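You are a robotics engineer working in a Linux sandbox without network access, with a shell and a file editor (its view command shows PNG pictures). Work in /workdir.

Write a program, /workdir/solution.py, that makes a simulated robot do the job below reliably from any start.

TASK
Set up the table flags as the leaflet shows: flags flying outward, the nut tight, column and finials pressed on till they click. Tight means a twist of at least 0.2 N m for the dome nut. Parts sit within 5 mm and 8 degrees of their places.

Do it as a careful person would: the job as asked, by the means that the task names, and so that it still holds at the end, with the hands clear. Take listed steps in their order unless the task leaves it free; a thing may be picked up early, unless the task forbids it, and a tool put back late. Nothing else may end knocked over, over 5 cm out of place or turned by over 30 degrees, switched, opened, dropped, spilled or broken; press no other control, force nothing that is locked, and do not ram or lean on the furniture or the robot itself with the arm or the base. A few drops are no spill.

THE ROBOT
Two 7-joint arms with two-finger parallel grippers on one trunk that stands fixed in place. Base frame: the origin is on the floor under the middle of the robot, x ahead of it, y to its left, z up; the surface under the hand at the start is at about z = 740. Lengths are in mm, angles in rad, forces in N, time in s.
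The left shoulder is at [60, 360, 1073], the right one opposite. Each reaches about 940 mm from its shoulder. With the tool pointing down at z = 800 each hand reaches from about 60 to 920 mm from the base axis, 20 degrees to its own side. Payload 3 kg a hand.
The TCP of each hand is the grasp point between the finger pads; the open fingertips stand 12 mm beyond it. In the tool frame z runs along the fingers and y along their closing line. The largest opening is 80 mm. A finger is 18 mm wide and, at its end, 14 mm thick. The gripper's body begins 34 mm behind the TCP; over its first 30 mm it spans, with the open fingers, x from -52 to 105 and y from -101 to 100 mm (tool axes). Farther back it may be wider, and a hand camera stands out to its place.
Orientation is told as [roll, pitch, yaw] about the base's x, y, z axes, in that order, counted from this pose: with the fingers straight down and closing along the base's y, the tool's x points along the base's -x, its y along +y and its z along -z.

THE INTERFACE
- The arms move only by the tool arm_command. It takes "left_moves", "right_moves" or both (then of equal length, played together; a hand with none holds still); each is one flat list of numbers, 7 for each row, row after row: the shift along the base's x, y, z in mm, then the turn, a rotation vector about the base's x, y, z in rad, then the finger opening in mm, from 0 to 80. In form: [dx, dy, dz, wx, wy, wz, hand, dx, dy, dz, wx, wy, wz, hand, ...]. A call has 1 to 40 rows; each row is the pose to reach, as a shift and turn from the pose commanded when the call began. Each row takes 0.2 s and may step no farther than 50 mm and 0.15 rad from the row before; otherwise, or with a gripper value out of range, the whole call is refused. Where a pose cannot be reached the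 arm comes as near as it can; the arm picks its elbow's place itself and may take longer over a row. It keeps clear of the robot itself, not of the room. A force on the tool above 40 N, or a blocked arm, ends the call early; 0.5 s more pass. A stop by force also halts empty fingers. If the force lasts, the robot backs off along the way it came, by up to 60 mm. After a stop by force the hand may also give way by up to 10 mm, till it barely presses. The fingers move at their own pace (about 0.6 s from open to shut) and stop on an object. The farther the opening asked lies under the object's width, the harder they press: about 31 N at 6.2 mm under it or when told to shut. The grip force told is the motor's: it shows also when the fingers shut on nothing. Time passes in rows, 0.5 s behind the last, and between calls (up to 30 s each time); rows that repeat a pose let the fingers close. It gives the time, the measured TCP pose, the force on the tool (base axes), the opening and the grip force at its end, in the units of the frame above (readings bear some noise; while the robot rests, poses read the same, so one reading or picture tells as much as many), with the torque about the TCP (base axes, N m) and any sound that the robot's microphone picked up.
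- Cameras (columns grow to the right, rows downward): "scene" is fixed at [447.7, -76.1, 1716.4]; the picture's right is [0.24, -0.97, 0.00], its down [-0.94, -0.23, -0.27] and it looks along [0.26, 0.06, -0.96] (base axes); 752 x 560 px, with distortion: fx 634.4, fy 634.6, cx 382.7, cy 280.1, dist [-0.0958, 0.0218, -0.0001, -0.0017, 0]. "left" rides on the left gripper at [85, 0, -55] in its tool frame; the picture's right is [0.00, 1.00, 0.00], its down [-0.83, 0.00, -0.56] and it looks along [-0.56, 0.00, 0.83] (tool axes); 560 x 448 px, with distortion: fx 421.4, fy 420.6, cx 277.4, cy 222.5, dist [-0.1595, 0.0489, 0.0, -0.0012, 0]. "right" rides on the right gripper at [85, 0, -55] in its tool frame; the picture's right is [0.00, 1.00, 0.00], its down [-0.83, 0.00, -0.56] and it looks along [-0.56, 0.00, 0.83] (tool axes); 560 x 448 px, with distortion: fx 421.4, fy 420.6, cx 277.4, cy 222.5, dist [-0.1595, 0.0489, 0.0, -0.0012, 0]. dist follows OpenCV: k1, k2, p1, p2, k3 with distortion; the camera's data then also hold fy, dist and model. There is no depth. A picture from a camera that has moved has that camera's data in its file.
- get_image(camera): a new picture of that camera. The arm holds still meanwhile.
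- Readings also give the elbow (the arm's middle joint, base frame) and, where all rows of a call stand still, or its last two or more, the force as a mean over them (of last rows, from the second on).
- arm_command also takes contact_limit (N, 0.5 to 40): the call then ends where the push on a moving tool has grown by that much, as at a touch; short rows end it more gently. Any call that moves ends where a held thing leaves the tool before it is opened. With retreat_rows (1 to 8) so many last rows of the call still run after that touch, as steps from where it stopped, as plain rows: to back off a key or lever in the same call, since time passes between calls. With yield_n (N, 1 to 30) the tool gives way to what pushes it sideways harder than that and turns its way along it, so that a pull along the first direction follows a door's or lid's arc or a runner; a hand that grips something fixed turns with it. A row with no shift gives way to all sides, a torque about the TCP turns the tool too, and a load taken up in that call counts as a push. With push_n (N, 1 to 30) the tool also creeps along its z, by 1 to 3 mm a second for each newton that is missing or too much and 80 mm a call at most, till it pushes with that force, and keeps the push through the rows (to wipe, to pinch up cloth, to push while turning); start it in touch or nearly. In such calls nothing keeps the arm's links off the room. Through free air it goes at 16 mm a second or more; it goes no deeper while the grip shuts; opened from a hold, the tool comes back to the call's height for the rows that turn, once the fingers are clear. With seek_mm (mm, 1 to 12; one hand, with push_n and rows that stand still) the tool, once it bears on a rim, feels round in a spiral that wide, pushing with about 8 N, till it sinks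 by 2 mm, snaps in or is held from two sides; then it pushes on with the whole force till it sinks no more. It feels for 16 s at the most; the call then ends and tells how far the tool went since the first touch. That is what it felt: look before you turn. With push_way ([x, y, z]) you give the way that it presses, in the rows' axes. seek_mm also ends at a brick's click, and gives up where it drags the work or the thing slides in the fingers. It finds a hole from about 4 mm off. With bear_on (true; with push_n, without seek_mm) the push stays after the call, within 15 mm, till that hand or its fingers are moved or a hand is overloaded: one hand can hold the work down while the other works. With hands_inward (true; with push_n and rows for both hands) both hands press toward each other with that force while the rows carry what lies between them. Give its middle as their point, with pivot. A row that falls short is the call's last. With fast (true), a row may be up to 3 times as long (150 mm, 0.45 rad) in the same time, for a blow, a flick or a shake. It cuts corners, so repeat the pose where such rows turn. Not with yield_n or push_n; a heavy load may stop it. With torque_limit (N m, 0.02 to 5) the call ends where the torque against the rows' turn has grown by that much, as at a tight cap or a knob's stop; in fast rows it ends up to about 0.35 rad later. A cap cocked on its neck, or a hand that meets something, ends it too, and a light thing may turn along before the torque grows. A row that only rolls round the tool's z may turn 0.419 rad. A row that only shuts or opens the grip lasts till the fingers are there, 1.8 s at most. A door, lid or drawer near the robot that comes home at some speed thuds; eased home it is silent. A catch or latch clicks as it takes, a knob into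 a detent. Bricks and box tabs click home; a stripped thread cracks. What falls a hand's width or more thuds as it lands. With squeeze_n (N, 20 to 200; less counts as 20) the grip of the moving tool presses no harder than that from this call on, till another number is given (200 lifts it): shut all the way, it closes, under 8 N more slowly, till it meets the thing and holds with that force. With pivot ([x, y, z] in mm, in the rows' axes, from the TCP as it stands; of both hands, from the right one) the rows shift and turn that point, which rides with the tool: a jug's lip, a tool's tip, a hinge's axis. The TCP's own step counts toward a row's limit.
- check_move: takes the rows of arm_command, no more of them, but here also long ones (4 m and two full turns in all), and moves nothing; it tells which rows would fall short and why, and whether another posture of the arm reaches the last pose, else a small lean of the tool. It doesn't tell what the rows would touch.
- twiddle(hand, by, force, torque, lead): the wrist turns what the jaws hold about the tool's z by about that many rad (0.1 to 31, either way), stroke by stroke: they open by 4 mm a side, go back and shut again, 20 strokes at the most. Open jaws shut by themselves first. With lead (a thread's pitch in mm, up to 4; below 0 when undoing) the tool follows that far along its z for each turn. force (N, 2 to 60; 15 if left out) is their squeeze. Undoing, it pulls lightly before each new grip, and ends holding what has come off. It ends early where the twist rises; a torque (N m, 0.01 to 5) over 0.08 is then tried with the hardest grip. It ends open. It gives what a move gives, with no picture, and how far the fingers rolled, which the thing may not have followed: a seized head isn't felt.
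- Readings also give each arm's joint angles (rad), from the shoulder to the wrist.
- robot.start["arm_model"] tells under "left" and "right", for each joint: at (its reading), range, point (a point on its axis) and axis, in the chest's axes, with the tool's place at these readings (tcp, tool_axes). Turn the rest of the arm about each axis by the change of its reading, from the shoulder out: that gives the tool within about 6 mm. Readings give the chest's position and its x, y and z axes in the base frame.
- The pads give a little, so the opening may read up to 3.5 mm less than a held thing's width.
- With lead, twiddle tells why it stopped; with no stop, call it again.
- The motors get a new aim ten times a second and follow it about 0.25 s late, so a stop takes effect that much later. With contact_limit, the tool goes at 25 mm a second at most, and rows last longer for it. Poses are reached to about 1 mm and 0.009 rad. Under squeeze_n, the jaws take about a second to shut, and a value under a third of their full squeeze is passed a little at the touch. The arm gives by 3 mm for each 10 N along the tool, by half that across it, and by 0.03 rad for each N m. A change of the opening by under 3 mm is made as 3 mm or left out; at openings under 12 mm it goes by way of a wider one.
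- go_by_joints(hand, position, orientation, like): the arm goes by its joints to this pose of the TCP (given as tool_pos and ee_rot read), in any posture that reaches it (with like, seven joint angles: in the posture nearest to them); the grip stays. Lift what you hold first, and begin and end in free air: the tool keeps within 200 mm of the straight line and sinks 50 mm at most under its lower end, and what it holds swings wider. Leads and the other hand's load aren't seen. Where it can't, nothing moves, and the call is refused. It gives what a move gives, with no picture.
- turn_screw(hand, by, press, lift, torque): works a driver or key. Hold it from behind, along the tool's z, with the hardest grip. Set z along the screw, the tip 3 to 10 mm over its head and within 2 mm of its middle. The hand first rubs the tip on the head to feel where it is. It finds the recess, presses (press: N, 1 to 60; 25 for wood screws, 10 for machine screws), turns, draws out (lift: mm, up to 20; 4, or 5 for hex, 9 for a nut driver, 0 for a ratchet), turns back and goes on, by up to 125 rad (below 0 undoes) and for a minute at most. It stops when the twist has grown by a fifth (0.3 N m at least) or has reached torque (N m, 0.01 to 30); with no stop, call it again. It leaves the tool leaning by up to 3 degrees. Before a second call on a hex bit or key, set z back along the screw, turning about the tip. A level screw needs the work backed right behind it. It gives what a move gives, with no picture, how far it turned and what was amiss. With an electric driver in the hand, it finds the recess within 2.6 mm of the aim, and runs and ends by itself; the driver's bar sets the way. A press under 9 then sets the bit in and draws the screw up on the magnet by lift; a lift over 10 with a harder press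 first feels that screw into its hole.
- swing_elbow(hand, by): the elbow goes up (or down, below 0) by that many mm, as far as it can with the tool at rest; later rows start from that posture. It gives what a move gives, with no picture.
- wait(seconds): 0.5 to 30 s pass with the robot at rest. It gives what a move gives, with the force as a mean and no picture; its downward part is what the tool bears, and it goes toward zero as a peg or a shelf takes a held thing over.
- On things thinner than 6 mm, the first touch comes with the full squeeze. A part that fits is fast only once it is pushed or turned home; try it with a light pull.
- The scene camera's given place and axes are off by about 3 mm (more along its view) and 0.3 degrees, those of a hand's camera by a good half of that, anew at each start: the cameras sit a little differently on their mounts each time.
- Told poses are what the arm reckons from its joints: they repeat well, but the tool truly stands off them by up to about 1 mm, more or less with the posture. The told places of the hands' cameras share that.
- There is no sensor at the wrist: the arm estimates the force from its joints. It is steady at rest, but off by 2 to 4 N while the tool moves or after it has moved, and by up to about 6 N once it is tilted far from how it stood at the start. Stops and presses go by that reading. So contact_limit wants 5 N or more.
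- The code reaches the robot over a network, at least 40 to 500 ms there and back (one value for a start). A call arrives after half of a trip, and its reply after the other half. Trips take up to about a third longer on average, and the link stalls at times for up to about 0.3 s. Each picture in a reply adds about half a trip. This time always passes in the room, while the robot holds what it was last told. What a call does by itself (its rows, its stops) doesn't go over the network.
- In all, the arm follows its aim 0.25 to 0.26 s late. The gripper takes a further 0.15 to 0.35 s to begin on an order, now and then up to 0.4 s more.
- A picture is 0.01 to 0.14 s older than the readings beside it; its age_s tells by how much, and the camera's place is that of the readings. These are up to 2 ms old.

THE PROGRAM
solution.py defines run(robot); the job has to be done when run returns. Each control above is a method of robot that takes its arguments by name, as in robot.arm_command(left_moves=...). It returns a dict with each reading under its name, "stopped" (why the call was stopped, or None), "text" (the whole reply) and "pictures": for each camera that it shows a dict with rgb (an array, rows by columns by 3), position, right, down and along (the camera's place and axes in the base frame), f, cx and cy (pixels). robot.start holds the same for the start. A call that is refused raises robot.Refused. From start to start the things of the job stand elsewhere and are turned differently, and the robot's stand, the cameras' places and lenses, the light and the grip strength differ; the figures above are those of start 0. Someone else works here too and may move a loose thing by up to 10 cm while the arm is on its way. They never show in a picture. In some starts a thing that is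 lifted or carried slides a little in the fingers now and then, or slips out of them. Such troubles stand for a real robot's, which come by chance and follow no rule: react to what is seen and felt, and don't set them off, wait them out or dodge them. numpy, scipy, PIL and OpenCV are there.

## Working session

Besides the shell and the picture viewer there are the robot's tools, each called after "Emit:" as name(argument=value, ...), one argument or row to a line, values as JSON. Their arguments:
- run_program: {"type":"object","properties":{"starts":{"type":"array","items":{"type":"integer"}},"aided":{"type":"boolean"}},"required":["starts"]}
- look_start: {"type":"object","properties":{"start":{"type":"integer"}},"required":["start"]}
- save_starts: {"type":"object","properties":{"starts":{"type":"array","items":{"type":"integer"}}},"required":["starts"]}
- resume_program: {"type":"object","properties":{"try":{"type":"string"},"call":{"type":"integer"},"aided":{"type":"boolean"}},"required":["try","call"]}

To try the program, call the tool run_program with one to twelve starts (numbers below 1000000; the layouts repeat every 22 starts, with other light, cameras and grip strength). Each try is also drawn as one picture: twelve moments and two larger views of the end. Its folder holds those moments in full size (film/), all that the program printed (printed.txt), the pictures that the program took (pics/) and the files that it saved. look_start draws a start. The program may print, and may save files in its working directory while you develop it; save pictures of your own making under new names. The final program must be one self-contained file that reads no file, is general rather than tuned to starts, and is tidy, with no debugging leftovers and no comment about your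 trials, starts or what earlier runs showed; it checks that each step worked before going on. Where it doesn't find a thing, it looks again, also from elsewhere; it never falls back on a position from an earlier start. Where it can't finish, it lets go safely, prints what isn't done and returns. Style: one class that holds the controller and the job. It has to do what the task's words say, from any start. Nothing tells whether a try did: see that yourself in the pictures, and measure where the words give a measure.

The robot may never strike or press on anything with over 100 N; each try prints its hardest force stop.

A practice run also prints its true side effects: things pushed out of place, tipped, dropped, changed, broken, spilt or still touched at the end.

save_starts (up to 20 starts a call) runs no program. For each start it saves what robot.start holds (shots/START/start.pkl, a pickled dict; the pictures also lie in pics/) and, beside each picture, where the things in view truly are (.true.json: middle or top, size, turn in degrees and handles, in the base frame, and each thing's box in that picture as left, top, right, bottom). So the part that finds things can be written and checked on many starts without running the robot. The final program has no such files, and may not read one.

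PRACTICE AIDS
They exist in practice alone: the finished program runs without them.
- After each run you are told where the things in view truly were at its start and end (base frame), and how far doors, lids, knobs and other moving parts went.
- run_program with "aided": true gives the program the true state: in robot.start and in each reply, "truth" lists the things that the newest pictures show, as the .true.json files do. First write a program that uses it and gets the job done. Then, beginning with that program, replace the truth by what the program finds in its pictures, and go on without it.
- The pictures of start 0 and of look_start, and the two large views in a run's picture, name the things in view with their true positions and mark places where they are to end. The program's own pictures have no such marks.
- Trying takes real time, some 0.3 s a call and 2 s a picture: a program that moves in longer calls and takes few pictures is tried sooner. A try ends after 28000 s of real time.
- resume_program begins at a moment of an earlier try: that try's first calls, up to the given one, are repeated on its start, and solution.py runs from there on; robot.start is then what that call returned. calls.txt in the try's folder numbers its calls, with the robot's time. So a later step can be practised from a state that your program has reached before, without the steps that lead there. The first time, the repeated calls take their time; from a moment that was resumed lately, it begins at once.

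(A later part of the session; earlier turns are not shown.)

View /workdir/v/a.png

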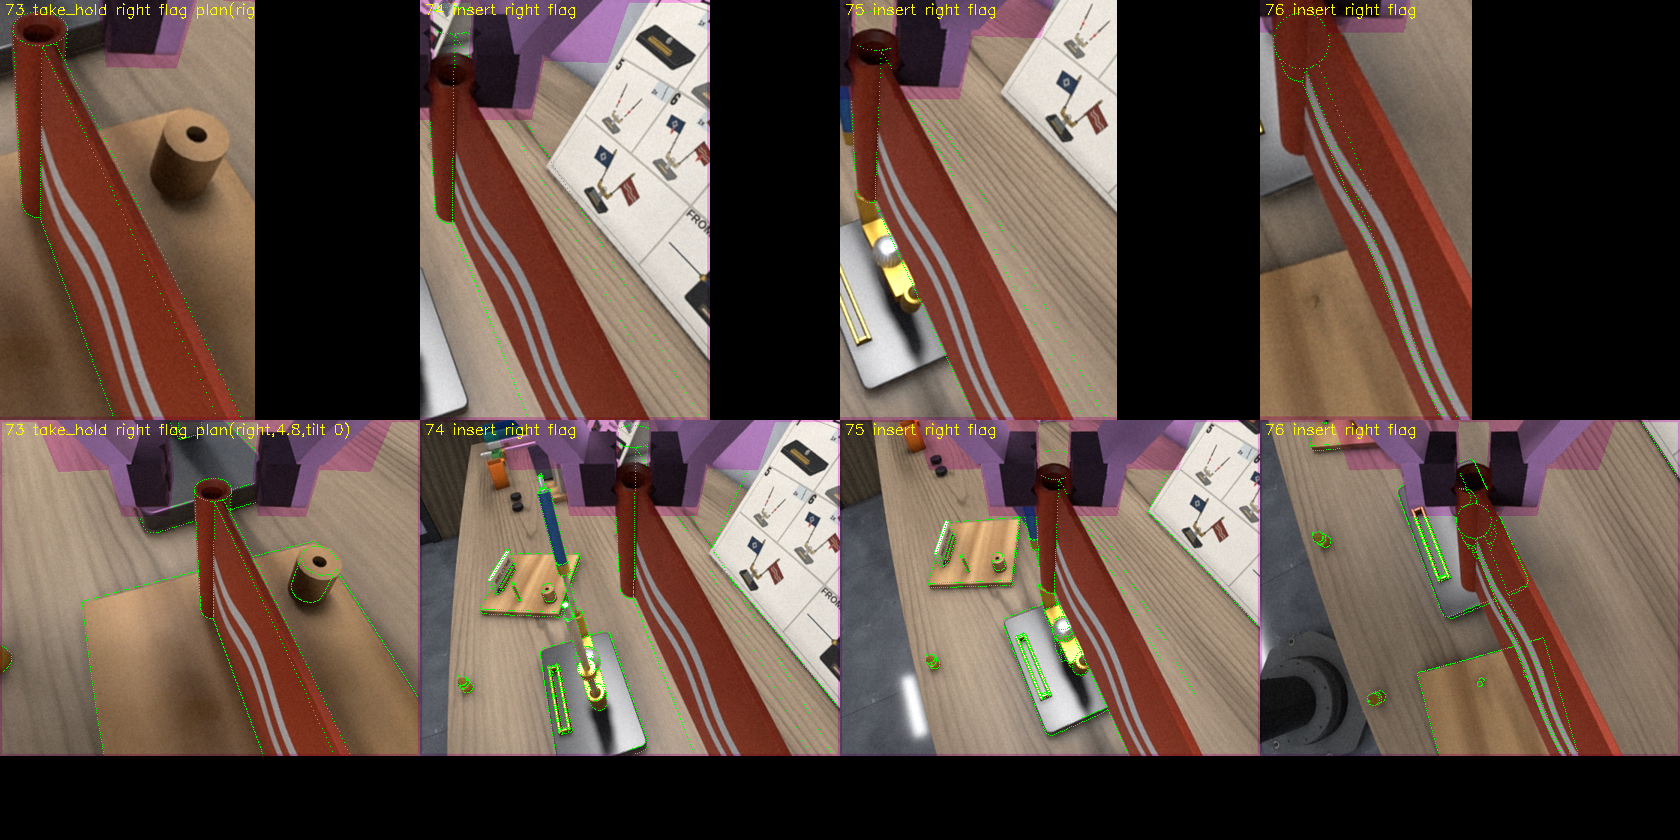

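```bash
cd /workdir && cat src/c_vision.py; cat off.py
```

```text
    # ---------------------------------------------------------------- pictures

    def photograph(self, hand):
        """A view from the hand's camera, with the pose of the tool that it was taken from."""
        picture = self.robot.get_image(camera=hand)["pictures"][hand]
        told = shift(*picture["position"])
        told[:3, :3] = Rotation.from_matrix(np.c_[picture["right"], picture["down"], picture["along"]]).as_matrix()
        tool = told @ inv(MOUNT)
        self.offset[hand] = tool[:3, 3] - self.reading[hand + "_tool_pos"]
        self.set_tool(hand, tool)
        view = Record(hand=hand, tool=tool, pose=tool @ self.mount[hand], rgb=picture["rgb"].astype(np.float32),
                      focal=np.array([picture["f"], picture.get("fy", picture["f"])]),
                      centre=np.array([picture["cx"], picture["cy"]]), dist=picture.get("dist", np.zeros(5)),
                      width=self.reading[hand + "_width"])
        if hand in self.table_colour:
            self.develop(view)
        return view

    @staticmethod
    def project(view, points, camera=None):
        camera = view.pose if camera is None else camera
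        local = (points - camera[:3, 3]) @ camera[:3, :3]
        x, y = (np.clip(local[..., i] / np.maximum(local[..., 2], 1), -3, 3) for i in (0, 1))
        k1, k2, p1, p2, k3 = view.dist
        r = x * x + y * y
        gain = 1 + r * (k1 + r * (k2 + r * k3)) + 2 * (p1 * y + p2 * x)
        return np.stack([x * gain + p2 * r, y * gain + p1 * r], -1) * view.focal + view.centre

    @staticmethod
    def lookup(image, pixels):
        """The image's values at the nearest pixels."""
        height, width = image.shape[:2]
        pixels = (pixels + 0.5).astype(int)
        return image[pixels[..., 1].clip(0, height - 1), pixels[..., 0].clip(0, width - 1)]

    @staticmethod
    def profiles(image, pixels, normals, reach):
        """The image's slope across edges, every half pixel."""
        steps = np.arange(-reach - 1, reach + 1.1, 0.5)
        values = 0
        for aside in (-1.5, 0, 1.5):
            at = (pixels + aside * normals[:, ::-1] * [-1, 1])[:, None] + normals[:, None] * steps[:, None]
            values = values + cv2.remap(image, at.astype(np.float32), None, cv2.INTER_CUBIC,
                                        borderMode=cv2.BORDER_REPLICATE) / 3
        return steps[1:-1], values[:, 2:] - values[:, :-2]

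    def calibrate(self, hand, views):
        """Finds how the camera sits from the open pads in its pictures, and its colour cast from the table."""
        spans = np.repeat(PAD_EDGES[:, 1] - PAD_EDGES[:, 0], 12, 0)
        points = np.repeat(PAD_EDGES[:, 0], 12, 0) + spans * np.tile(np.linspace(0, 1, 12), 4)[:, None]
        points, spans = np.r_[points, points * [1, -1, 1]], np.r_[spans, spans * [-1, 1, -1]]
        grey = cv2.GaussianBlur(np.mean([np.sqrt(v.rgb.mean(2) + 10) for v in views], 0), (0, 0), 0.8)
        lens = views[0]
        ways = self.project(lens, points + 0.01 * spans, MOUNT) - self.project(lens, points, MOUNT)
        normals = unit(ways[:, ::-1] * [1, -1])
        shifts = grid(x=(6, 0.5), y=(6, 0.5), z=(6, 0.5))[:, :3]
        pixels = self.project(lens, points - shifts[:, None], MOUNT)
        contrast = self.lookup(grey, pixels + 2 * normals) - self.lookup(grey, pixels - 2 * normals)
        mount = shift(*shifts[np.tanh(contrast / 2).mean(1).argmax()]) @ MOUNT
        free = np.eye(6)[[0, 1, 2, 5]]
        for _ in range(5):
            pixels = self.project(lens, points, mount)
            steps, slopes = self.profiles(grey, pixels, normals, 3)
            peaks = np.maximum(slopes - 0.6 * slopes.max(1, keepdims=True), 0) + 1e-9
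            misses = (peaks * steps).sum(1) / peaks.sum(1)
            weights = slopes.max(1).clip(0, 0.6) / np.sqrt(0.3 + np.abs(misses))
            effect = np.stack([((self.project(lens, points, mount @ m) - pixels) * normals).sum(1) * 10
                               for m in motion(0.1 * free)], 1)
            mount = mount @ motion(np.linalg.lstsq(effect * weights[:, None], misses * weights, rcond=None)[0] @ free)
        self.mount[hand] = mount
        samples = []
        for view in views:
            view.pose = view.tool @ mount
            pixels = self.project(view, grid(x=(170, 8), y=(340, 8))[:, :3] + [690, 20, TABLE])
            samples.append(self.lookup(view.rgb, pixels)[self.lookup(self.open_area(view), pixels) > 0])
        self.table_colour[hand] = np.median(np.concatenate(samples), 0)
        for view in views:
            self.develop(view)

    def measure_table(self, views):
        """Finds the table's front edge and its right end, beyond which the floor shows."""
        def edge(line, across):
            return line[np.cumsum(self.colour_shares([("table", across[:, :3])], SAME, views, line) - 0.4).argmin()]
        front = edge(grid(x=(130, 2))[:, :3] + [550, 80, TABLE], grid(y=(250, 10)))[0]
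        self.corner = np.array([front, edge(grid(y=(250, 2))[:, :3] + [front + 30, -300, TABLE], grid(x=(20, 4)))[1]])

    def inland(self, points):
        """How far the points are from the table's edges, seen from above."""
        return (points[..., :2] - self.corner).min(-1)

    def table_places(self, step):
        places = grid(x=(340, step), y=(480, step))[:, :3] + [810, 0, TABLE]
        return places[self.inland(places) > -step]

    def open_area(self, view):
        """The mask of the picture without its rim and the fingers."""
        mask = np.zeros(view.rgb.shape[:2], np.uint8)
        mask[1:-1, 1:-1] = 1
        for low, high in self.finger_boxes(view.width):
            pixels = self.project(view, carry(view.tool, list(product(*zip(low, high)))))
            cv2.fillConvexPoly(mask, cv2.convexHull(np.round(pixels).astype(np.int32)), 0)
        return cv2.erode(mask, np.ones((5, 5), np.uint8))

    def develop(self, view):
        """Adds to a view its maps of colours and of edge directions."""
        rgb = view.rgb * (100 / self.table_colour[view.hand]).astype(np.float32)
        view.open = self.open_area(view)
        red, green, blue = cv2.split(np.log(cv2.GaussianBlur(rgb, (0, 0), 1.2) + 4))
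        warm, yellow, light = red - green, green - blue, green - np.log(104)
        tint = warm + yellow
        grey = (tint > -0.55) & (tint < -0.19)
        masks = {"grey": grey, "silver": grey & (light > -0.15), "blue": tint < -0.55,
                 "red": warm > 0.42, "gold": (yellow > 0.33) & (warm < 0.35), "pale": (tint > -0.4) & (tint < -0.07),
                 "beech": (tint > 0.1) & (warm < 0.3) & (yellow < 0.33), "table": (tint > -0.14) & (light > -0.6)}
        view.colours = {name: mask * view.open for name, mask in masks.items()}
        view.tones = cv2.GaussianBlur(np.sqrt(rgb + 10), (0, 0), 0.8) @ TONES
        dx, dy = (cv2.Sobel(view.tones, -1, *order, scale=0.125) for order in ((1, 0), (0, 1)))
        xx, xy, yy = (dx * dx).sum(2), (dx * dy).sum(2), (dy * dy).sum(2)
        view.edges = cv2.GaussianBlur(np.dstack([xx - yy, 2 * xy]) / (xx + yy + FAINT ** 2)[..., None], (0, 0), 0.8)
        view.edges = (view.edges[..., 0] + 1j * view.edges[..., 1]) * view.open

    def shrunk(self, view, times):
        """A coarser copy of a view."""
        rgb = cv2.resize(view.rgb, None, fx=1 / times, fy=1 / times, interpolation=cv2.INTER_AREA)
        view = altered(view, rgb=rgb, focal=view.focal / times, centre=(view.centre + 0.5) / times - 0.5)
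        self.develop(view)
        return view

    # ----------------------------------------------------------- finding things

    def in_sight(self, view, points, things):
        """Which points of these things no other known thing hides."""
        result = np.ones(len(points), bool)
        eye = view.pose[:3, 3]
        rays = unit(points - eye)
        for other in self.known(but=things):
            pose = view.tool @ other.grip if other is self.held[view.hand] else other.pose
            near = norm(np.cross(rays, carry(pose, other.middle) - eye), axis=1) < other.radius
            if near.any():
                back = inv(pose)
                result[near] &= ~self.hidden(other.solids, carry(back, points[near]), carry(back, eye))
        return result

    def edges_seen(self, thing, pose, view, gap):
        """The thing's visible edge points, about gap pixels apart, their pixels, normals there and weights."""
        eye = carry(inv(pose), view.pose[:3, 3])
        points, ways, weights = self.outline(thing.solids, eye, gap * norm(eye - thing.middle) / view.focal[0])
        ahead, points = carry(pose, points + 0.1 * ways), carry(pose, points)
        keep = self.in_sight(view, points, [thing])
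        pixels = self.project(view, points[keep])
        normals = unit((self.project(view, ahead[keep]) - pixels)[:, ::-1] * [1, -1])
        return points[keep], pixels, normals, weights[keep]

    def facing(self, thing, pose, views, share=0):
        """The views that have more than this share of the thing in their picture."""
        points = carry(pose, thing.points[::7])
        return [view for view in views if self.lookup(view.open, self.project(view, points)).mean() > share]

    def edge_scores(self, thing, pose, views, moves=SAME[None]):
        """How well the pictures show the thing's edges after each of the small moves, from 0 to 1."""
        total, count = np.zeros(len(moves)), 3
        for view in self.facing(thing, pose, views):
            points, _, normals, weights = self.edges_seen(thing, pose, view, np.clip(thing.radius / 12, 3, 12))
            pixels = self.project(view, carry(moves, points))
            total += (self.lookup(view.edges, pixels) @ (weights * (normals @ [1, -1j]) ** 2)).real
            count = count + self.lookup(view.open, pixels) @ weights
        return total / count

    def colour_shares(self, marks, pose, views, shifts=np.zeros((1, 3))):
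        """Which share of the marks has its colour in the pictures after each of the shifts."""
        total, count = np.zeros(len(shifts)), 0.25 * sum(len(points) for _, points in marks)
        for (colour, points), view in product(marks, views):
            pixels = self.project(view, carry(pose, points) + shifts[:, None])
            total += self.lookup(view.colours[colour], pixels).sum(1)
            count = count + self.lookup(view.open, pixels).sum(1)
        return total / count

    def judge(self, thing, pose, views):
        """How well edges and colours together show the thing at this pose, from 0 to 1."""
        hits, count = 1, 2
        mirrors_room = thing.kind == "pole" if pose[2, 2] > 0.9 else thing.kind == "nut" and thing.pose is not None
        for (colour, points), view in product(thing.marks[:-1] if mirrors_room else thing.marks, views):
            points = carry(pose, points)
            pixels = self.project(view, points[self.in_sight(view, points, [thing])])
            hits += self.lookup(view.colours[colour], pixels).sum()
            count += self.lookup(view.open, pixels).sum()
        return self.edge_scores(thing, pose, views)[0] * min(1, 0.3 + 1.4 * hits / count)

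    def match(self, view, pixels, normals, width):
        """How far the picture's edges are from the pixels, within about that width, and how far to trust it."""
        steps, slopes = self.profiles(view.tones, pixels, normals, int(2.5 * width + 1))
        slopes = norm(slopes, axis=2)
        before, at, after = slopes[:, :-2], slopes[:, 1:-1], slopes[:, 2:]
        peak = (at >= before) & (at > after)
        misses = steps[1:-1] + 0.25 * peak * (before - after) / np.minimum(before - 2 * at + after, -1e-6)
        trust = peak * at ** 2 / (at ** 2 + FAINT ** 2) * np.exp(-0.5 * (misses / width) ** 2)
        return (trust * misses).sum(1) / (trust.sum(1) + 1e-9), trust.max(1)

    def fit(self, things, views, frame, freedom, widths=(3, 2, 1.5, 1, 1, 1)):
        """The move that lays the things, given with their poses, on the edges in the pictures.

        The freedom tells how far they may be off along and about the axes of the frame.
        """
        six = np.zeros(6)
        pairs = [(thing, pose, view) for thing, pose in things for view in self.facing(thing, pose, views)]
        for width in widths:
            move = frame @ motion(six) @ inv(frame)
            nudges = frame @ motion(six + 0.02 * np.eye(6)) @ inv(frame) @ inv(move)
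            stiffness = np.diag(1 / np.square(freedom))
            pull = -stiffness @ six
            for thing, pose, view in pairs:
                seen = self.edges_seen(thing, move @ pose, view, 3)
                points, pixels, normals, weights = (a[self.lookup(view.open, seen[1]) > 0] for a in seen)
                if not len(points):
                    continue
                misses, trust = self.match(view, pixels, normals, width)
                weights = weights * trust
                effect = ((self.project(view, carry(nudges, points)) - pixels) * normals).sum(2) / 0.02
                stiffness += effect * weights @ effect.T
                pull += effect @ (weights * misses)
            six += np.linalg.solve(stiffness, pull)
        return frame @ motion(six) @ inv(frame)

    def best_nearby(self, thing, pose, views, frame, sixes):
        """The best edge score and pose among small motions along and about the axes of the frame."""
        moves = frame @ motion(sixes) @ inv(frame)
        scores = self.edge_scores(thing, pose, views, moves) - 0.005 * norm(sixes, axis=1)
        return scores.max(), moves[scores.argmax()] @ pose

    def hunt(self, thing, pose, views, frame, reach, times, count=10):
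        """The best score and pose within a wide reach along and about the axes of the frame, from coarse views on."""
        coarse = [self.shrunk(view, times) for view in views]
        shares = np.random.default_rng(0).uniform(-1, 1, (1000 * count, 6))
        scores = self.edge_scores(thing, pose, coarse, frame @ motion(shares * reach) @ inv(frame))
        found = []
        for _ in range(count):
            best = shares[scores.argmax()]
            scores[norm((shares - best) * np.greater(reach, 1), axis=1) < 0.3] = -1
            near = frame @ motion(best * reach)
            guess = near @ inv(frame) @ pose
            guess = self.fit([(thing, guess)], coarse, near, np.divide(reach, 2), (2, 1.5, 1)) @ guess
            guess = self.fit([(thing, guess)], views, near, np.divide(reach, 2)) @ guess
            found.append((self.judge(thing, guess, views), guess))
        return max(found, key=first)

    def likely_poses(self, thing, views, rest, places, yaws):
        """Rows of score, x, y, z and yaw where the thing, resting so, has its colour and its surroundings don't."""
        colour, marks = thing.marks[-1 if thing.kind == "sign" and rest[2, 2] > 0.9 else 0]  # as shows from above
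        extent = carry(rest, thing.points)
        low, high = extent.min(0) - [8, 8, 0], extent.max(0) + [8, 8, 0]
        level = max(carry(rest, marks)[:, 2].min() - 5, low[2]) if thing.radius < 50 else low[2]
        ring = [(*(low + (high - low) * [i / 3, j / 3, 0])[:2], level)
                for i, j in product(range(4), repeat=2) if i * j % 3 == 0]
        places = places[self.colour_shares([(colour, [marks.mean(0)])], rest, views, places) > 0.4]
        for other in self.known(but=[thing]):
            places = places[self.gaps_to(other, places + (low[2] + 5) * UP) > 2]
        rows = []
        for yaw in yaws:
            scores = (self.colour_shares(thing.marks, turn(z=yaw) @ rest, views, places)
                      - 0.7 * self.colour_shares([(colour, ring)], turn(z=yaw), views, places))
            rows.append(np.c_[scores, places, np.full(len(places), yaw)])
        rows = np.concatenate(rows)
        return rows[rows[:, 0] > rows[:, 0].max(initial=0) - 0.25]

    def scan(self, thing, views, rest, around=SAME, reach=np.inf, swing=180):
        """Rough scores and poses of a thing that rests so somewhere on the table."""
        step = 3 if thing.kind == "pole" else np.clip(thing.radius / 12, 3, 8)
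        places = self.table_places(step)
        places = places[(norm((places - around[:3, 3])[:, :2], axis=1) < reach) & (places[:, 0] < 950 + thing.radius)]
        rest = shift(*-carry(rest, thing.marks[0][1].mean(0))[:2]) @ rest
        notch = np.degrees(step / norm(carry(rest, thing.points)[:, :2], axis=1).max())
        half = min(swing, thing.period / 2 if abs(rest[2, 2]) > 0.99 else 180)
        rows = self.likely_poses(thing, views, rest, places, heading(around[:, 0]) + np.arange(-half, half, notch))
        fine = min(0.4 * step, 1.8)
        near = grid(x=(1.6 * step, fine), y=(1.6 * step, fine), rz=(min(half, 1.2 * notch), notch * fine / step))
        found = []
        while len(rows) and len(found) < (12 if thing.radius > 50 else 60):
            _, *place, yaw = rows[rows[:, 0].argmax()]
            found.append(self.best_nearby(thing, shift(*place) @ turn(z=yaw) @ rest, views, shift(*place), near))
            elsewhere = norm(rows[:, 1:4] - place, axis=1) > 2.1 * step
            rows = rows[elsewhere | (np.abs(wrap(rows[:, 4] - yaw)) > 1.5 * notch)]
        return sorted(found, key=first, reverse=True)

    def search(self, thing, views, rest=SAME, **limits):
        """The best scores and poses of a thing that rests so somewhere on the table."""
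        poses = [self.fit([(thing, pose)], views, shift(*pose[:3, 3]), ON_TABLE) @ pose
                 for _, pose in self.scan(thing, views, rest, **limits)[:3]]
        return [(self.judge(thing, pose, views), pose) for pose in poses]

    def has_room(self, thing, pose):
        """Whether a thing could be at this pose without running through the table or other things."""
        points = carry(pose, thing.points[::5])
        for other in self.known(but=[thing]):
            gaps = [(carry(inv(other.pose), points) @ solid.normals.T - solid.levels).max(1) for solid in other.solids]
            if (np.min(gaps, 0) < 0.5).mean() > 0.25:
                return False
        return points[:, 2].min() > TABLE - 3

    def search_fallen(self, thing, views, leans=(), guesses=(), **limits):
        """The best scores and poses of a thing that may stand, lie or lean on the table or on other things."""
        rough, found = [(1, pose) for pose in guesses], []
        for (roll, pitch), lift in product([*RESTS[thing.kind], *leans], (0, 12, 18)):
            rest = turn(x=roll) @ turn(z=pitch * np.sign(roll))
            rest = shift(z=lift - carry(rest, thing.points)[:, 2].min()) @ rest
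            rough += [hit for hit in self.scan(thing, views, rest, **limits)[:9] if self.has_room(thing, hit[1])][:3]
        for _, pose in sorted(rough, key=first, reverse=True)[:12]:
            pose = self.fit([(thing, pose)], views, shift(*pose[:3, 3]), ON_TABLE) @ pose
            found.append((self.judge(thing, pose, views), pose))
        reach, times = ((8, 8, 12, 20, 20, 8), 3) if thing.kind in ("flag", "sign") else ((3, 3, 6, 15, 15, 6), 1)
        for _, pose in sorted(found, key=first, reverse=True)[:3]:
            score, pose = self.hunt(thing, pose, views, shift(*carry(pose, thing.middle)), reach, times, 4)
            found.append((0.88 * score * self.has_room(thing, pose), pose))
        score, pose = best_of(found)
        if score > 0 and abs(pose[2, 2]) < 0.7:
            twin = pose @ END_FOR_END[thing.kind]
            found.append((score + self.judge(thing, twin, views) - self.judge(thing, pose, views), twin))
        return found
import pickle,glob,time,sys
exec(''.join(open(f).read() for f in sorted(glob.glob('src/*.py')))+open('devlib.py').read())
from mont import mont
np.set_printoptions(precision=2,suppress=True,linewidth=200)
class Fake:
    start={}; Refused=KeyError
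    def get_image(s,camera): return {'pictures':{camera:s.p}}
def load(job,q):
    job.robot.p=q['pic']; job.reading=q['state']; return job.photograph(q['cam'])
def overlay(job,view,items,size=400,crop=True,gain=1.5):
    uv=np.concatenate([job.edges_seen(t,p,view,2.5)[1] for t,p in items]); uv=uv[job.lookup(view.open,uv)>0]
    h,w=view.rgb.shape[:2]
    x0,y0,x1,y1=(*np.maximum(uv.min(0)-12,0).astype(int),*np.minimum(uv.max(0)+12,[w,h]).astype(int)) if crop and len(uv) else (0,0,w,h)
    sc=size/max(x1-x0,y1-y0)
    rgb=view.rgb*gain*100/job.table_colour[view.hand].mean(); rgb=rgb*(1-(view.open[...,None]==0)*np.array([0,.3,0]))
    im=cv2.resize(np.clip(rgb[y0:y1,x0:x1,::-1],0,255).astype(np.uint8),None,fx=sc,fy=sc,interpolation=cv2.INTER_CUBIC)
    for u in (uv-[x0,y0]+.5)*sc-.5: cv2.circle(im,tuple(np.round(u).astype(int).tolist()),int(sc>2),(0,255,0),-1)
    return np.ascontiguousarray(im[::-1,::-1])
```

```bash
cd /workdir && for s in 222 228 229; do echo == $s; grep -n -E "PRINT|DROP|out of reach|hold_out|set_aside|move_stand|lay_down|find_again" runs/054_start$s/log.txt | cut -c1-200; done
```

```text
== 222
3:DROPS {'left flag': 114.85592608775052}
38:PRINT the base is not where it was
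144:PRINT the yoke slipped out of the fingers
172:    [172 p38 t432] find_again(yoke, [rec,rec]) -> True 44.8s yoke s=0.98 err [ 2.3 -0.7  0.3] 0.1
211:PRINT the nut slipped out of the fingers
239:    [238 p55 t639] find_again(nut, [rec,rec]) -> True 84.1s nut s=0.41 err [ 2.1 -0.6  0.1] 0.4
254:PRINT the nut has slid in the fingers
260:[262 p63 t760] set_aside(nut)
280:PRINT the nut slipped out of the fingers
308:    [304 p74 t866] find_again(nut, [rec,rec]) -> True 63.3s nut s=0.41 err [-0.1 -0.8  0.1] 0.4
463:DROP left flag [750.8 100.7 942.6]
465:PRINT the left flag slipped out of the fingers
492:    [502 p104 t1371] find_again(left flag, [rec,rec]) -> True 84.7s left flag s=0.98 err [ 0.9 -0.4  1.2] -0.1
493:[511 p106 t1430] hold_out(left flag)
494:[511 p106 t1430] set_aside(left flag)
510:[525 p109 t1499] hold_out(left flag)
511:[525 p109 t1499] set_aside(left flag)
527:[537 p112 t1554] hold_out(left flag)
528:[537 p112 t1554] set_aside(left flag)
529:[537 p112 t1554] move_stand(plan(left,25.1,tilt 0))
565:[590 p123 t1702] hold_out(left flag)
566:[590 p123 t1702] set_aside(left flag)
567:[590 p123 t1702] move_stand(plan(left,18.9,tilt 0))
604:[634 p134 t1848] hold_out(left flag)
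605:[634 p134 t1848] set_aside(left flag)
606:[634 p134 t1848] move_stand(plan(left,18.2,tilt 0))
642:[679 p145 t1995] hold_out(left flag)
643:[679 p145 t1995] set_aside(left flag)
644:[679 p145 t1995] move_stand(plan(left,19.4,tilt 0))
681:[723 p156 t2140] hold_out(left flag)
682:[723 p156 t2140] set_aside(left flag)
683:[723 p156 t2140] move_stand(plan(left,18.5,tilt 0))
719:[767 p167 t2285] hold_out(left flag)
720:[767 p167 t2285] set_aside(left flag)
721:PRINT no hand can move the left flag
744:[796 p175 t2388] hold_out(left flag)
745:[796 p175 t2388] set_aside(left flag)
746:PRINT no hand can move the left flag
769:[824 p183 t2490] hold_out(left flag)
770:[824 p183 t2490] set_aside(left flag)
771:PRINT no hand can move the left flag
794:[853 p191 t2594] hold_out(left flag)
795:[853 p191 t2594] set_aside(left flag)
796:PRINT no hand can move the left flag
819:[882 p199 t2697] hold_out(left flag)
820:[882 p199 t2697] set_aside(left flag)
821:PRINT no hand can move the left flag
822:PRINT Not done: the left flag is not fitted, the right flag is not fitted, the left finial is not fitted, the right finial is not fitted, the sign is not fitted
== 228
3:DROPS {'left pole': 69.86601866404135}
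33:[25 p8 t59] set_aside(column)
49:[46 p11 t140] set_aside(right finial)
93:PRINT the column slipped out of the fingers
122:    [120 p27 t328] find_again(column, [rec,rec]) -> True 85.9s column s=0.32 err [12.9 19.6 19.5] 1.5
123:[130 p29 t382] hold_out(column)
134:PRINT the fingers missed the column
162:    [163 p39 t489] find_again(column, [rec,rec]) -> True 97.6s column s=0.40 err [-0.3 -0.   0.1] 0.3
163:[172 p41 t542] hold_out(column)
328:DROP left pole [766.2 106.  919.4]
329:PRINT the left pole slipped out of the fingers
356:    [388 p69 t1043] find_again(left pole, [rec,rec]) -> True 30.8s left pole s=0.72 err [-1.4 -1.  -0.2] -0.5
357:[397 p71 t1102] hold_out(left pole)
366:[406 p75 t1146] set_aside(left pole)
382:[422 p78 t1187] hold_out(left pole)
400:PRINT the left pole slipped out of the fingers
427:    [473 p92 t1307] find_again(left pole, [rec,rec]) -> True 39.8s left pole s=0.81 err [-1.1  0.1 -0.6] 0.4
428:[483 p94 t1362] hold_out(left pole)
437:[493 p98 t1396] set_aside(left pole)
453:[509 p101 t1444] hold_out(left pole)
483:PRINT the left arm was stopped on its way
486:PRINT the left pole slipped out of the fingers
513:    [577 p117 t1610] find_again(left pole, [rec,rec]) -> True 36.1s left pole s=0.68 err [-2.2  0.2 -0.6] -0.1
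514:[586 p119 t1664] hold_out(left pole)
709:PRINT the sign slipped out of the fingers
737:    [819 p169 t2173] find_again(sign, [rec,rec]) -> True 52.1s
749:PRINT the fingers missed the sign
772:    [861 p181 t2304] find_again(sign, [rec,rec]) -> True 63.0s
784:PRINT the fingers missed the sign
810:    [900 p191 t2422] find_again(sign, [rec,rec]) -> True 47.2s
812:[909 p193 t2476] set_aside(sign)
823:PRINT the fingers missed the sign
849:    [946 p203 t2568] find_again(sign, [rec,rec]) -> True 15.0s
861:PRINT the fingers missed the sign
887:    [987 p215 t2699] find_again(sign, [rec,rec]) -> True 13.0s
899:PRINT the fingers missed the sign
900:PRINT Not done: the sign is not fitted
== 229
3:DROPS {np.str_('column'): 231.9864153725173}
33:[25 p8 t57] set_aside(yoke)
50:[41 p11 t124] set_aside(column, [[[891.   52.3 749. ]
63:DROP column [631.8   9.3 887.6]
65:PRINT the column slipped out of the fingers
94:    [85 p21 t221] find_again(column, [rec,rec]) -> True 91.4s column s=0.55 err [ 0.7 -1.7  0. ] 0.3
100:PRINT the base is not where it was
126:[127 p32 t383] set_aside(column, [[[ 830.1   51.4  749. ]
193:PRINT the column has slid in the fingers
201:PRINT the column slipped out of the fingers
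230:    [238 p54 t657] find_again(column, [rec,rec]) -> True 87.3s column s=0.75 err [ 1.  -3.2 -0. ] -34.1
231:[246 p56 t708] hold_out(column)
232:[246 p56 t708] set_aside(column)
244:PRINT the column slipped out of the fingers
274:    [286 p66 t825] find_again(column, [rec,rec]) -> True 46.6s
275:[293 p68 t871] hold_out(column)
276:[293 p68 t871] set_aside(column)
277:PRINT no hand can move the column
302:[319 p76 t957] hold_out(column)
303:[319 p76 t957] set_aside(column)
304:PRINT no hand can move the column
329:[347 p84 t1042] hold_out(column)
330:[347 p84 t1042] set_aside(column)
331:PRINT no hand can move the column
359:    [376 p92 t1136] find_again(column, [rec,rec]) -> True 77.3s
360:[381 p94 t1180] hold_out(column)
361:[381 p94 t1180] set_aside(column)
362:PRINT no hand can move the column
389:    [406 p102 t1269] find_again(column, [rec,rec]) -> True 88.6s
390:[408 p103 t1302] hold_out(column)
391:[408 p103 t1302] set_aside(column)
392:PRINT no hand can move the column
393:PRINT Not done: the column is not fitted, the yoke is not fitted, the nut is not fitted, the left pole is not fitted, the right pole is not fitted, the left flag is not fitted, the right flag is n
```

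```bash
cd /workdir && sed -n 695,711p runs/054_start228/log.txt | cut -c1-240; echo; sed -n 228,246p runs/054_start229/log.txt | cut -c1-240; echo; sed -n 490,530p runs/054_start222/log.txt | cut -c1-240
```

```text
    [776 p158 t2071] set_fingers(right, 29) -> None  [-0.3, 0.3, 2.0] -0.03 28.4 0.1 [680.6 -98.1 998.4]
    [779 p159 t2076] refresh(right finial, [rec]) -> True  right finial s=0.55 err [ 1.1  0.9 -0.9] 0.4
[779 p159 t2076] install(sign)
[779 p159 t2076] pick(sign, plan(left,2.1,tilt 0))
[779 p159 t2076] take_hold(sign, plan(left,2.1,tilt 0))
    [781 p159 t2082] set_fingers(left, 22) -> None  [-0.1, -0.9, -1.7] -0.04 22.5 0.0 [ 379.8  360.4 1090.4]
    [784 p160 t2089] refresh(sign, [rec]) -> True  sign s=0.70 err [ 0.4  0.4 -0. ] -0.0
    [784 p160 t2089] feel(left, [711.4 235.4 813. ]/78, 10, 4) -> False  [-1.3, -2.3, 0.2] 0.06 22.5 0.1 [711.3 235.2 813.2]
    [786 p161 t2092] refresh(sign, [rec,rec]) -> True  sign s=0.67 err [ 0.5  0.4 -0. ] -0.0
    [786 p161 t2092] feel(left, [711.5 235.4 793. ]/78, 10, 4) -> False  [-0.4, -1.8, 0.1] 0.21 22.5 0.1 [711.7 234.9 792.9]
    [787 p161 t2094] set_fingers(left, 0) -> None  [-0.1, -1.8, 0.4] 0.21 4.9 42.5 [711.6 235.  793. ]
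    [788 p161 t2096] feel(left, [711.6 235.  815. ]/78, 20, 3) -> False  [-0.4, -0.1, -3.0] 0.13 4.9 42.8 [710.9 235.2 814.7]
[789 p161 t2098] insert(left, sign, [0. 0. 0.]/-0)
   ! 792 ['heard: thud, thud', 'stopped in row 5 (left hand): the held thing left the tool; the commanded pose is now the measured one']
PRINT the sign slipped out of the fingers
   ! 793 ['heard: thud']
    [792 p161 t2106] set_fingers(left, 16) -> None  [-0.1, -0.8, -0.3] 0.02 16.0 0.0 [623.9   6.2 971.8]

    [241 p54 t699] set_fingers(right, 80) -> None  [-0.9, -0.5, 1.7] 0.23 79.6 0.0 [ 716.6 -132.7  852.1]
    [245 p55 t708] set_fingers(right, 80) -> None  [-1.2, -1.2, 0.6] -0.02 79.6 0.1 [ 703.6 -119.8  851.4]
    [238 p54 t657] find_again(column, [rec,rec]) -> True 87.3s column s=0.75 err [ 1.  -3.2 -0. ] -34.1
[246 p56 t708] hold_out(column)
[246 p56 t708] set_aside(column)
[246 p56 t708] pick(column, plan(right,17.7,tilt 90))
[246 p56 t708] take_hold(column, plan(right,17.7,tilt 90))
    [246 p56 t708] set_fingers(right, 76) -> None  [-1.1, -1.3, 0.8] -0.03 75.8 0.0 [ 703.8 -119.8  851.1]
    [251 p57 t749] refresh(column, [rec]) -> True  column s=0.62 err [ 0.9 -2.7 -0. ] -38.2
    [251 p57 t749] feel(right, [ 705.  -135.4  794.2]/150, 10, 4) -> False  [-2.4, -1.9, 0.9] 0.08 75.8 0.1 [ 705.4 -135.2  794.3]
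    [253 p58 t752] refresh(column, [rec,rec]) -> True  column s=0.43 err [ 0.7 -2.8 -0. ] -38.2
    [253 p58 t752] feel(right, [ 702.  -134.   774.4]/150, 10, 4) -> False  [-3.2, -2.2, 1.3] 0.07 75.8 0.0 [ 701.8 -134.   774.5]
    [254 p58 t754] set_fingers(right, 0) -> None  [-3.1, -2.0, 1.4] 0.06 65.6 27.3 [ 701.8 -134.   774.6]
    [255 p58 t756] feel(right, [ 701.8 -134.   786.6]/150, 20, 3) -> False  [-2.4, -1.1, 1.4] -0.29 66.0 0.1 [ 701.5 -134.   786.5]
[256 p58 t758] put_down(right, column, [630.  102.  749.8]/45)
   ! 257 ['stopped in row 1 (right hand): the held thing left the tool; the commanded pose is now the measured one']
PRINT the column slipped out of the fingers
    [257 p58 t758] set_fingers(right, 16) -> None  [-2.7, -0.9, 1.5] -0.19 44.2 27.3 [ 701.8 -133.8  786.8]
    [258 p58 t760] feel(right, [ 707.9 -137.4  831.2]/150, 10, 5) -> False  [-2.1, -1.7, -1.2] 0.05 44.2 27.0 [ 708.5 -137.4  831. ]

    [508 p104 t1421] set_fingers(left, 80) -> None  [-1.8, 0.7, -1.1] 0.02 79.5 0.0 [799.9 184.5 863.5]
    [510 p105 t1430] set_fingers(left, 80) -> None  [0.2, 0.8, -0.5] -0.02 79.5 0.0 [807.7 184.2 865.5]
    [502 p104 t1371] find_again(left flag, [rec,rec]) -> True 84.7s left flag s=0.98 err [ 0.9 -0.4  1.2] -0.1
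[511 p106 t1430] hold_out(left flag)
[511 p106 t1430] set_aside(left flag)
[511 p106 t1430] pick(left flag, plan(left,12.5,tilt 90))
[511 p106 t1430] take_hold(left flag, plan(left,12.5,tilt 90))
    [511 p106 t1430] set_fingers(left, 80) -> None  [0.2, 0.8, -0.5] -0.02 79.5 0.0 [808.  183.9 865. ]
    [513 p107 t1469] refresh(left flag, [rec]) -> True  left flag s=0.61 err [-0.6  1.2  1.2] -1.0
    [513 p107 t1469] feel(left, [818.  196.1 784.2]/156, 10, 4) -> False  [0.0, 1.4, 0.1] 0.01 79.5 0.0 [818.  195.9 784.2]
    [515 p108 t1472] refresh(left flag, [rec,rec]) -> True  left flag s=0.58 err [-0.5  1.5  1.2] -0.8
    [515 p108 t1472] feel(left, [819.4 193.6 764.4]/156, 10, 4) -> False  [-0.5, 2.1, -1.2] 0.13 79.5 0.1 [819.1 193.5 764.3]
    [516 p108 t1475] set_fingers(left, 0) -> None  [-0.1, 2.2, -0.3] 0.03 73.6 33.8 [818.8 193.8 764. ]
    [517 p108 t1477] feel(left, [818.8 193.8 810. ]/156, 20, 3) -> False  [-0.2, 0.9, -0.4] -0.16 73.6 33.9 [818.8 193.7 810.2]
[518 p108 t1481] put_down(left, left flag, [805.1 367.5 745.8]/180)
   ! 522 ["stopped in row 29 (left hand): the force on the tool changed by as much as was asked; the commanded pose now lies on the row's line, as far along as the tool got"]
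    [521 p108 t1488] feel(left, [733.8 330.  728.4]/180, 7, 1.50) -> True  [-0.2, 0.7, 0.4] -0.04 73.6 33.9 [734.3 329.9 754.4]
[522 p108 t1495] let_go(left, 80, [725.2 330.  798.5]/-180)
    [522 p108 t1495] set_fingers(left, 80) -> None  [-0.2, 0.7, -0.5] -0.03 79.9 0.1 [734.3 329.9 754.4]
    [525 p109 t1499] refresh(left flag, [rec]) -> True  left flag s=0.67 err [ 0.7 -0.2 -0.1] 0.4
[525 p109 t1499] hold_out(left flag)
[525 p109 t1499] set_aside(left flag)
[525 p109 t1499] pick(left flag, plan(left,1.1,tilt 90))
[525 p109 t1499] take_hold(left flag, plan(left,1.1,tilt 90))
    [525 p109 t1499] set_fingers(left, 80) -> None  [-1.4, 1.0, -1.5] -0.25 79.9 0.1 [724.9 329.7 798.2]
    [527 p110 t1531] refresh(left flag, [rec]) -> True  left flag s=0.77 err [ 0.4 -0.2 -0.1] 0.5
    [527 p110 t1531] feel(left, [736.4 329.7 772.4]/-179, 10, 4) -> False  [0.6, 0.2, -0.2] 0.13 79.9 0.0 [737.3 329.6 773.1]
    [529 p111 t1534] refresh(left flag, [rec,rec]) -> True  left flag s=0.67 err [ 0.4 -0.6 -0.1] 0.8
    [529 p111 t1534] feel(left, [737.1 329.2 752.4]/-179, 10, 4) -> False  [-0.9, 0.2, 0.0] 0.08 79.9 0.1 [737.  329.5 751.9]
    [530 p111 t1536] set_fingers(left, 0) -> None  [-0.9, 0.0, 0.3] 0.05 74.0 34.1 [736.9 329.6 751.8]
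    [531 p111 t1538] feel(left, [736.9 329.6 797.8]/-179, 20, 3) -> False  [-0.9, 1.2, -1.6] -0.18 74.0 34.1 [736.5 329.5 797.4]
[532 p111 t1542] put_down(left, left flag, [805.1 367.5 745.8]/180)
   ! 534 ["stopped in row 30 (left hand): the force on the tool changed by as much as was asked; the commanded pose now lies on the row's line, as far along as the tool got"]
    [533 p111 t1544] feel(left, [734.6 330.  726.8]/180, 7, 1.50) -> True  [-1.7, 0.7, -0.8] 0.13 74.0 33.9 [735.  329.8 751.9]
[534 p111 t1551] let_go(left, 80, [733.5 329.9 796.9]/180)
    [534 p111 t1551] set_fingers(left, 80) -> None  [-1.7, 0.7, -0.6] 0.12 79.9 0.2 [735.  329.9 751.9]
    [537 p112 t1554] refresh(left flag, [rec]) -> True  left flag s=0.75 err [-0.4 -0.6 -0.1] 0.4
[537 p112 t1554] hold_out(left flag)
[537 p112 t1554] set_aside(left flag)
[537 p112 t1554] move_stand(plan(left,25.1,tilt 0))
    [537 p112 t1554] set_fingers(left, 33.50) -> None  [-0.6, 0.1, -1.4] -0.17 33.3 0.1 [733.2 329.6 797.6]
```

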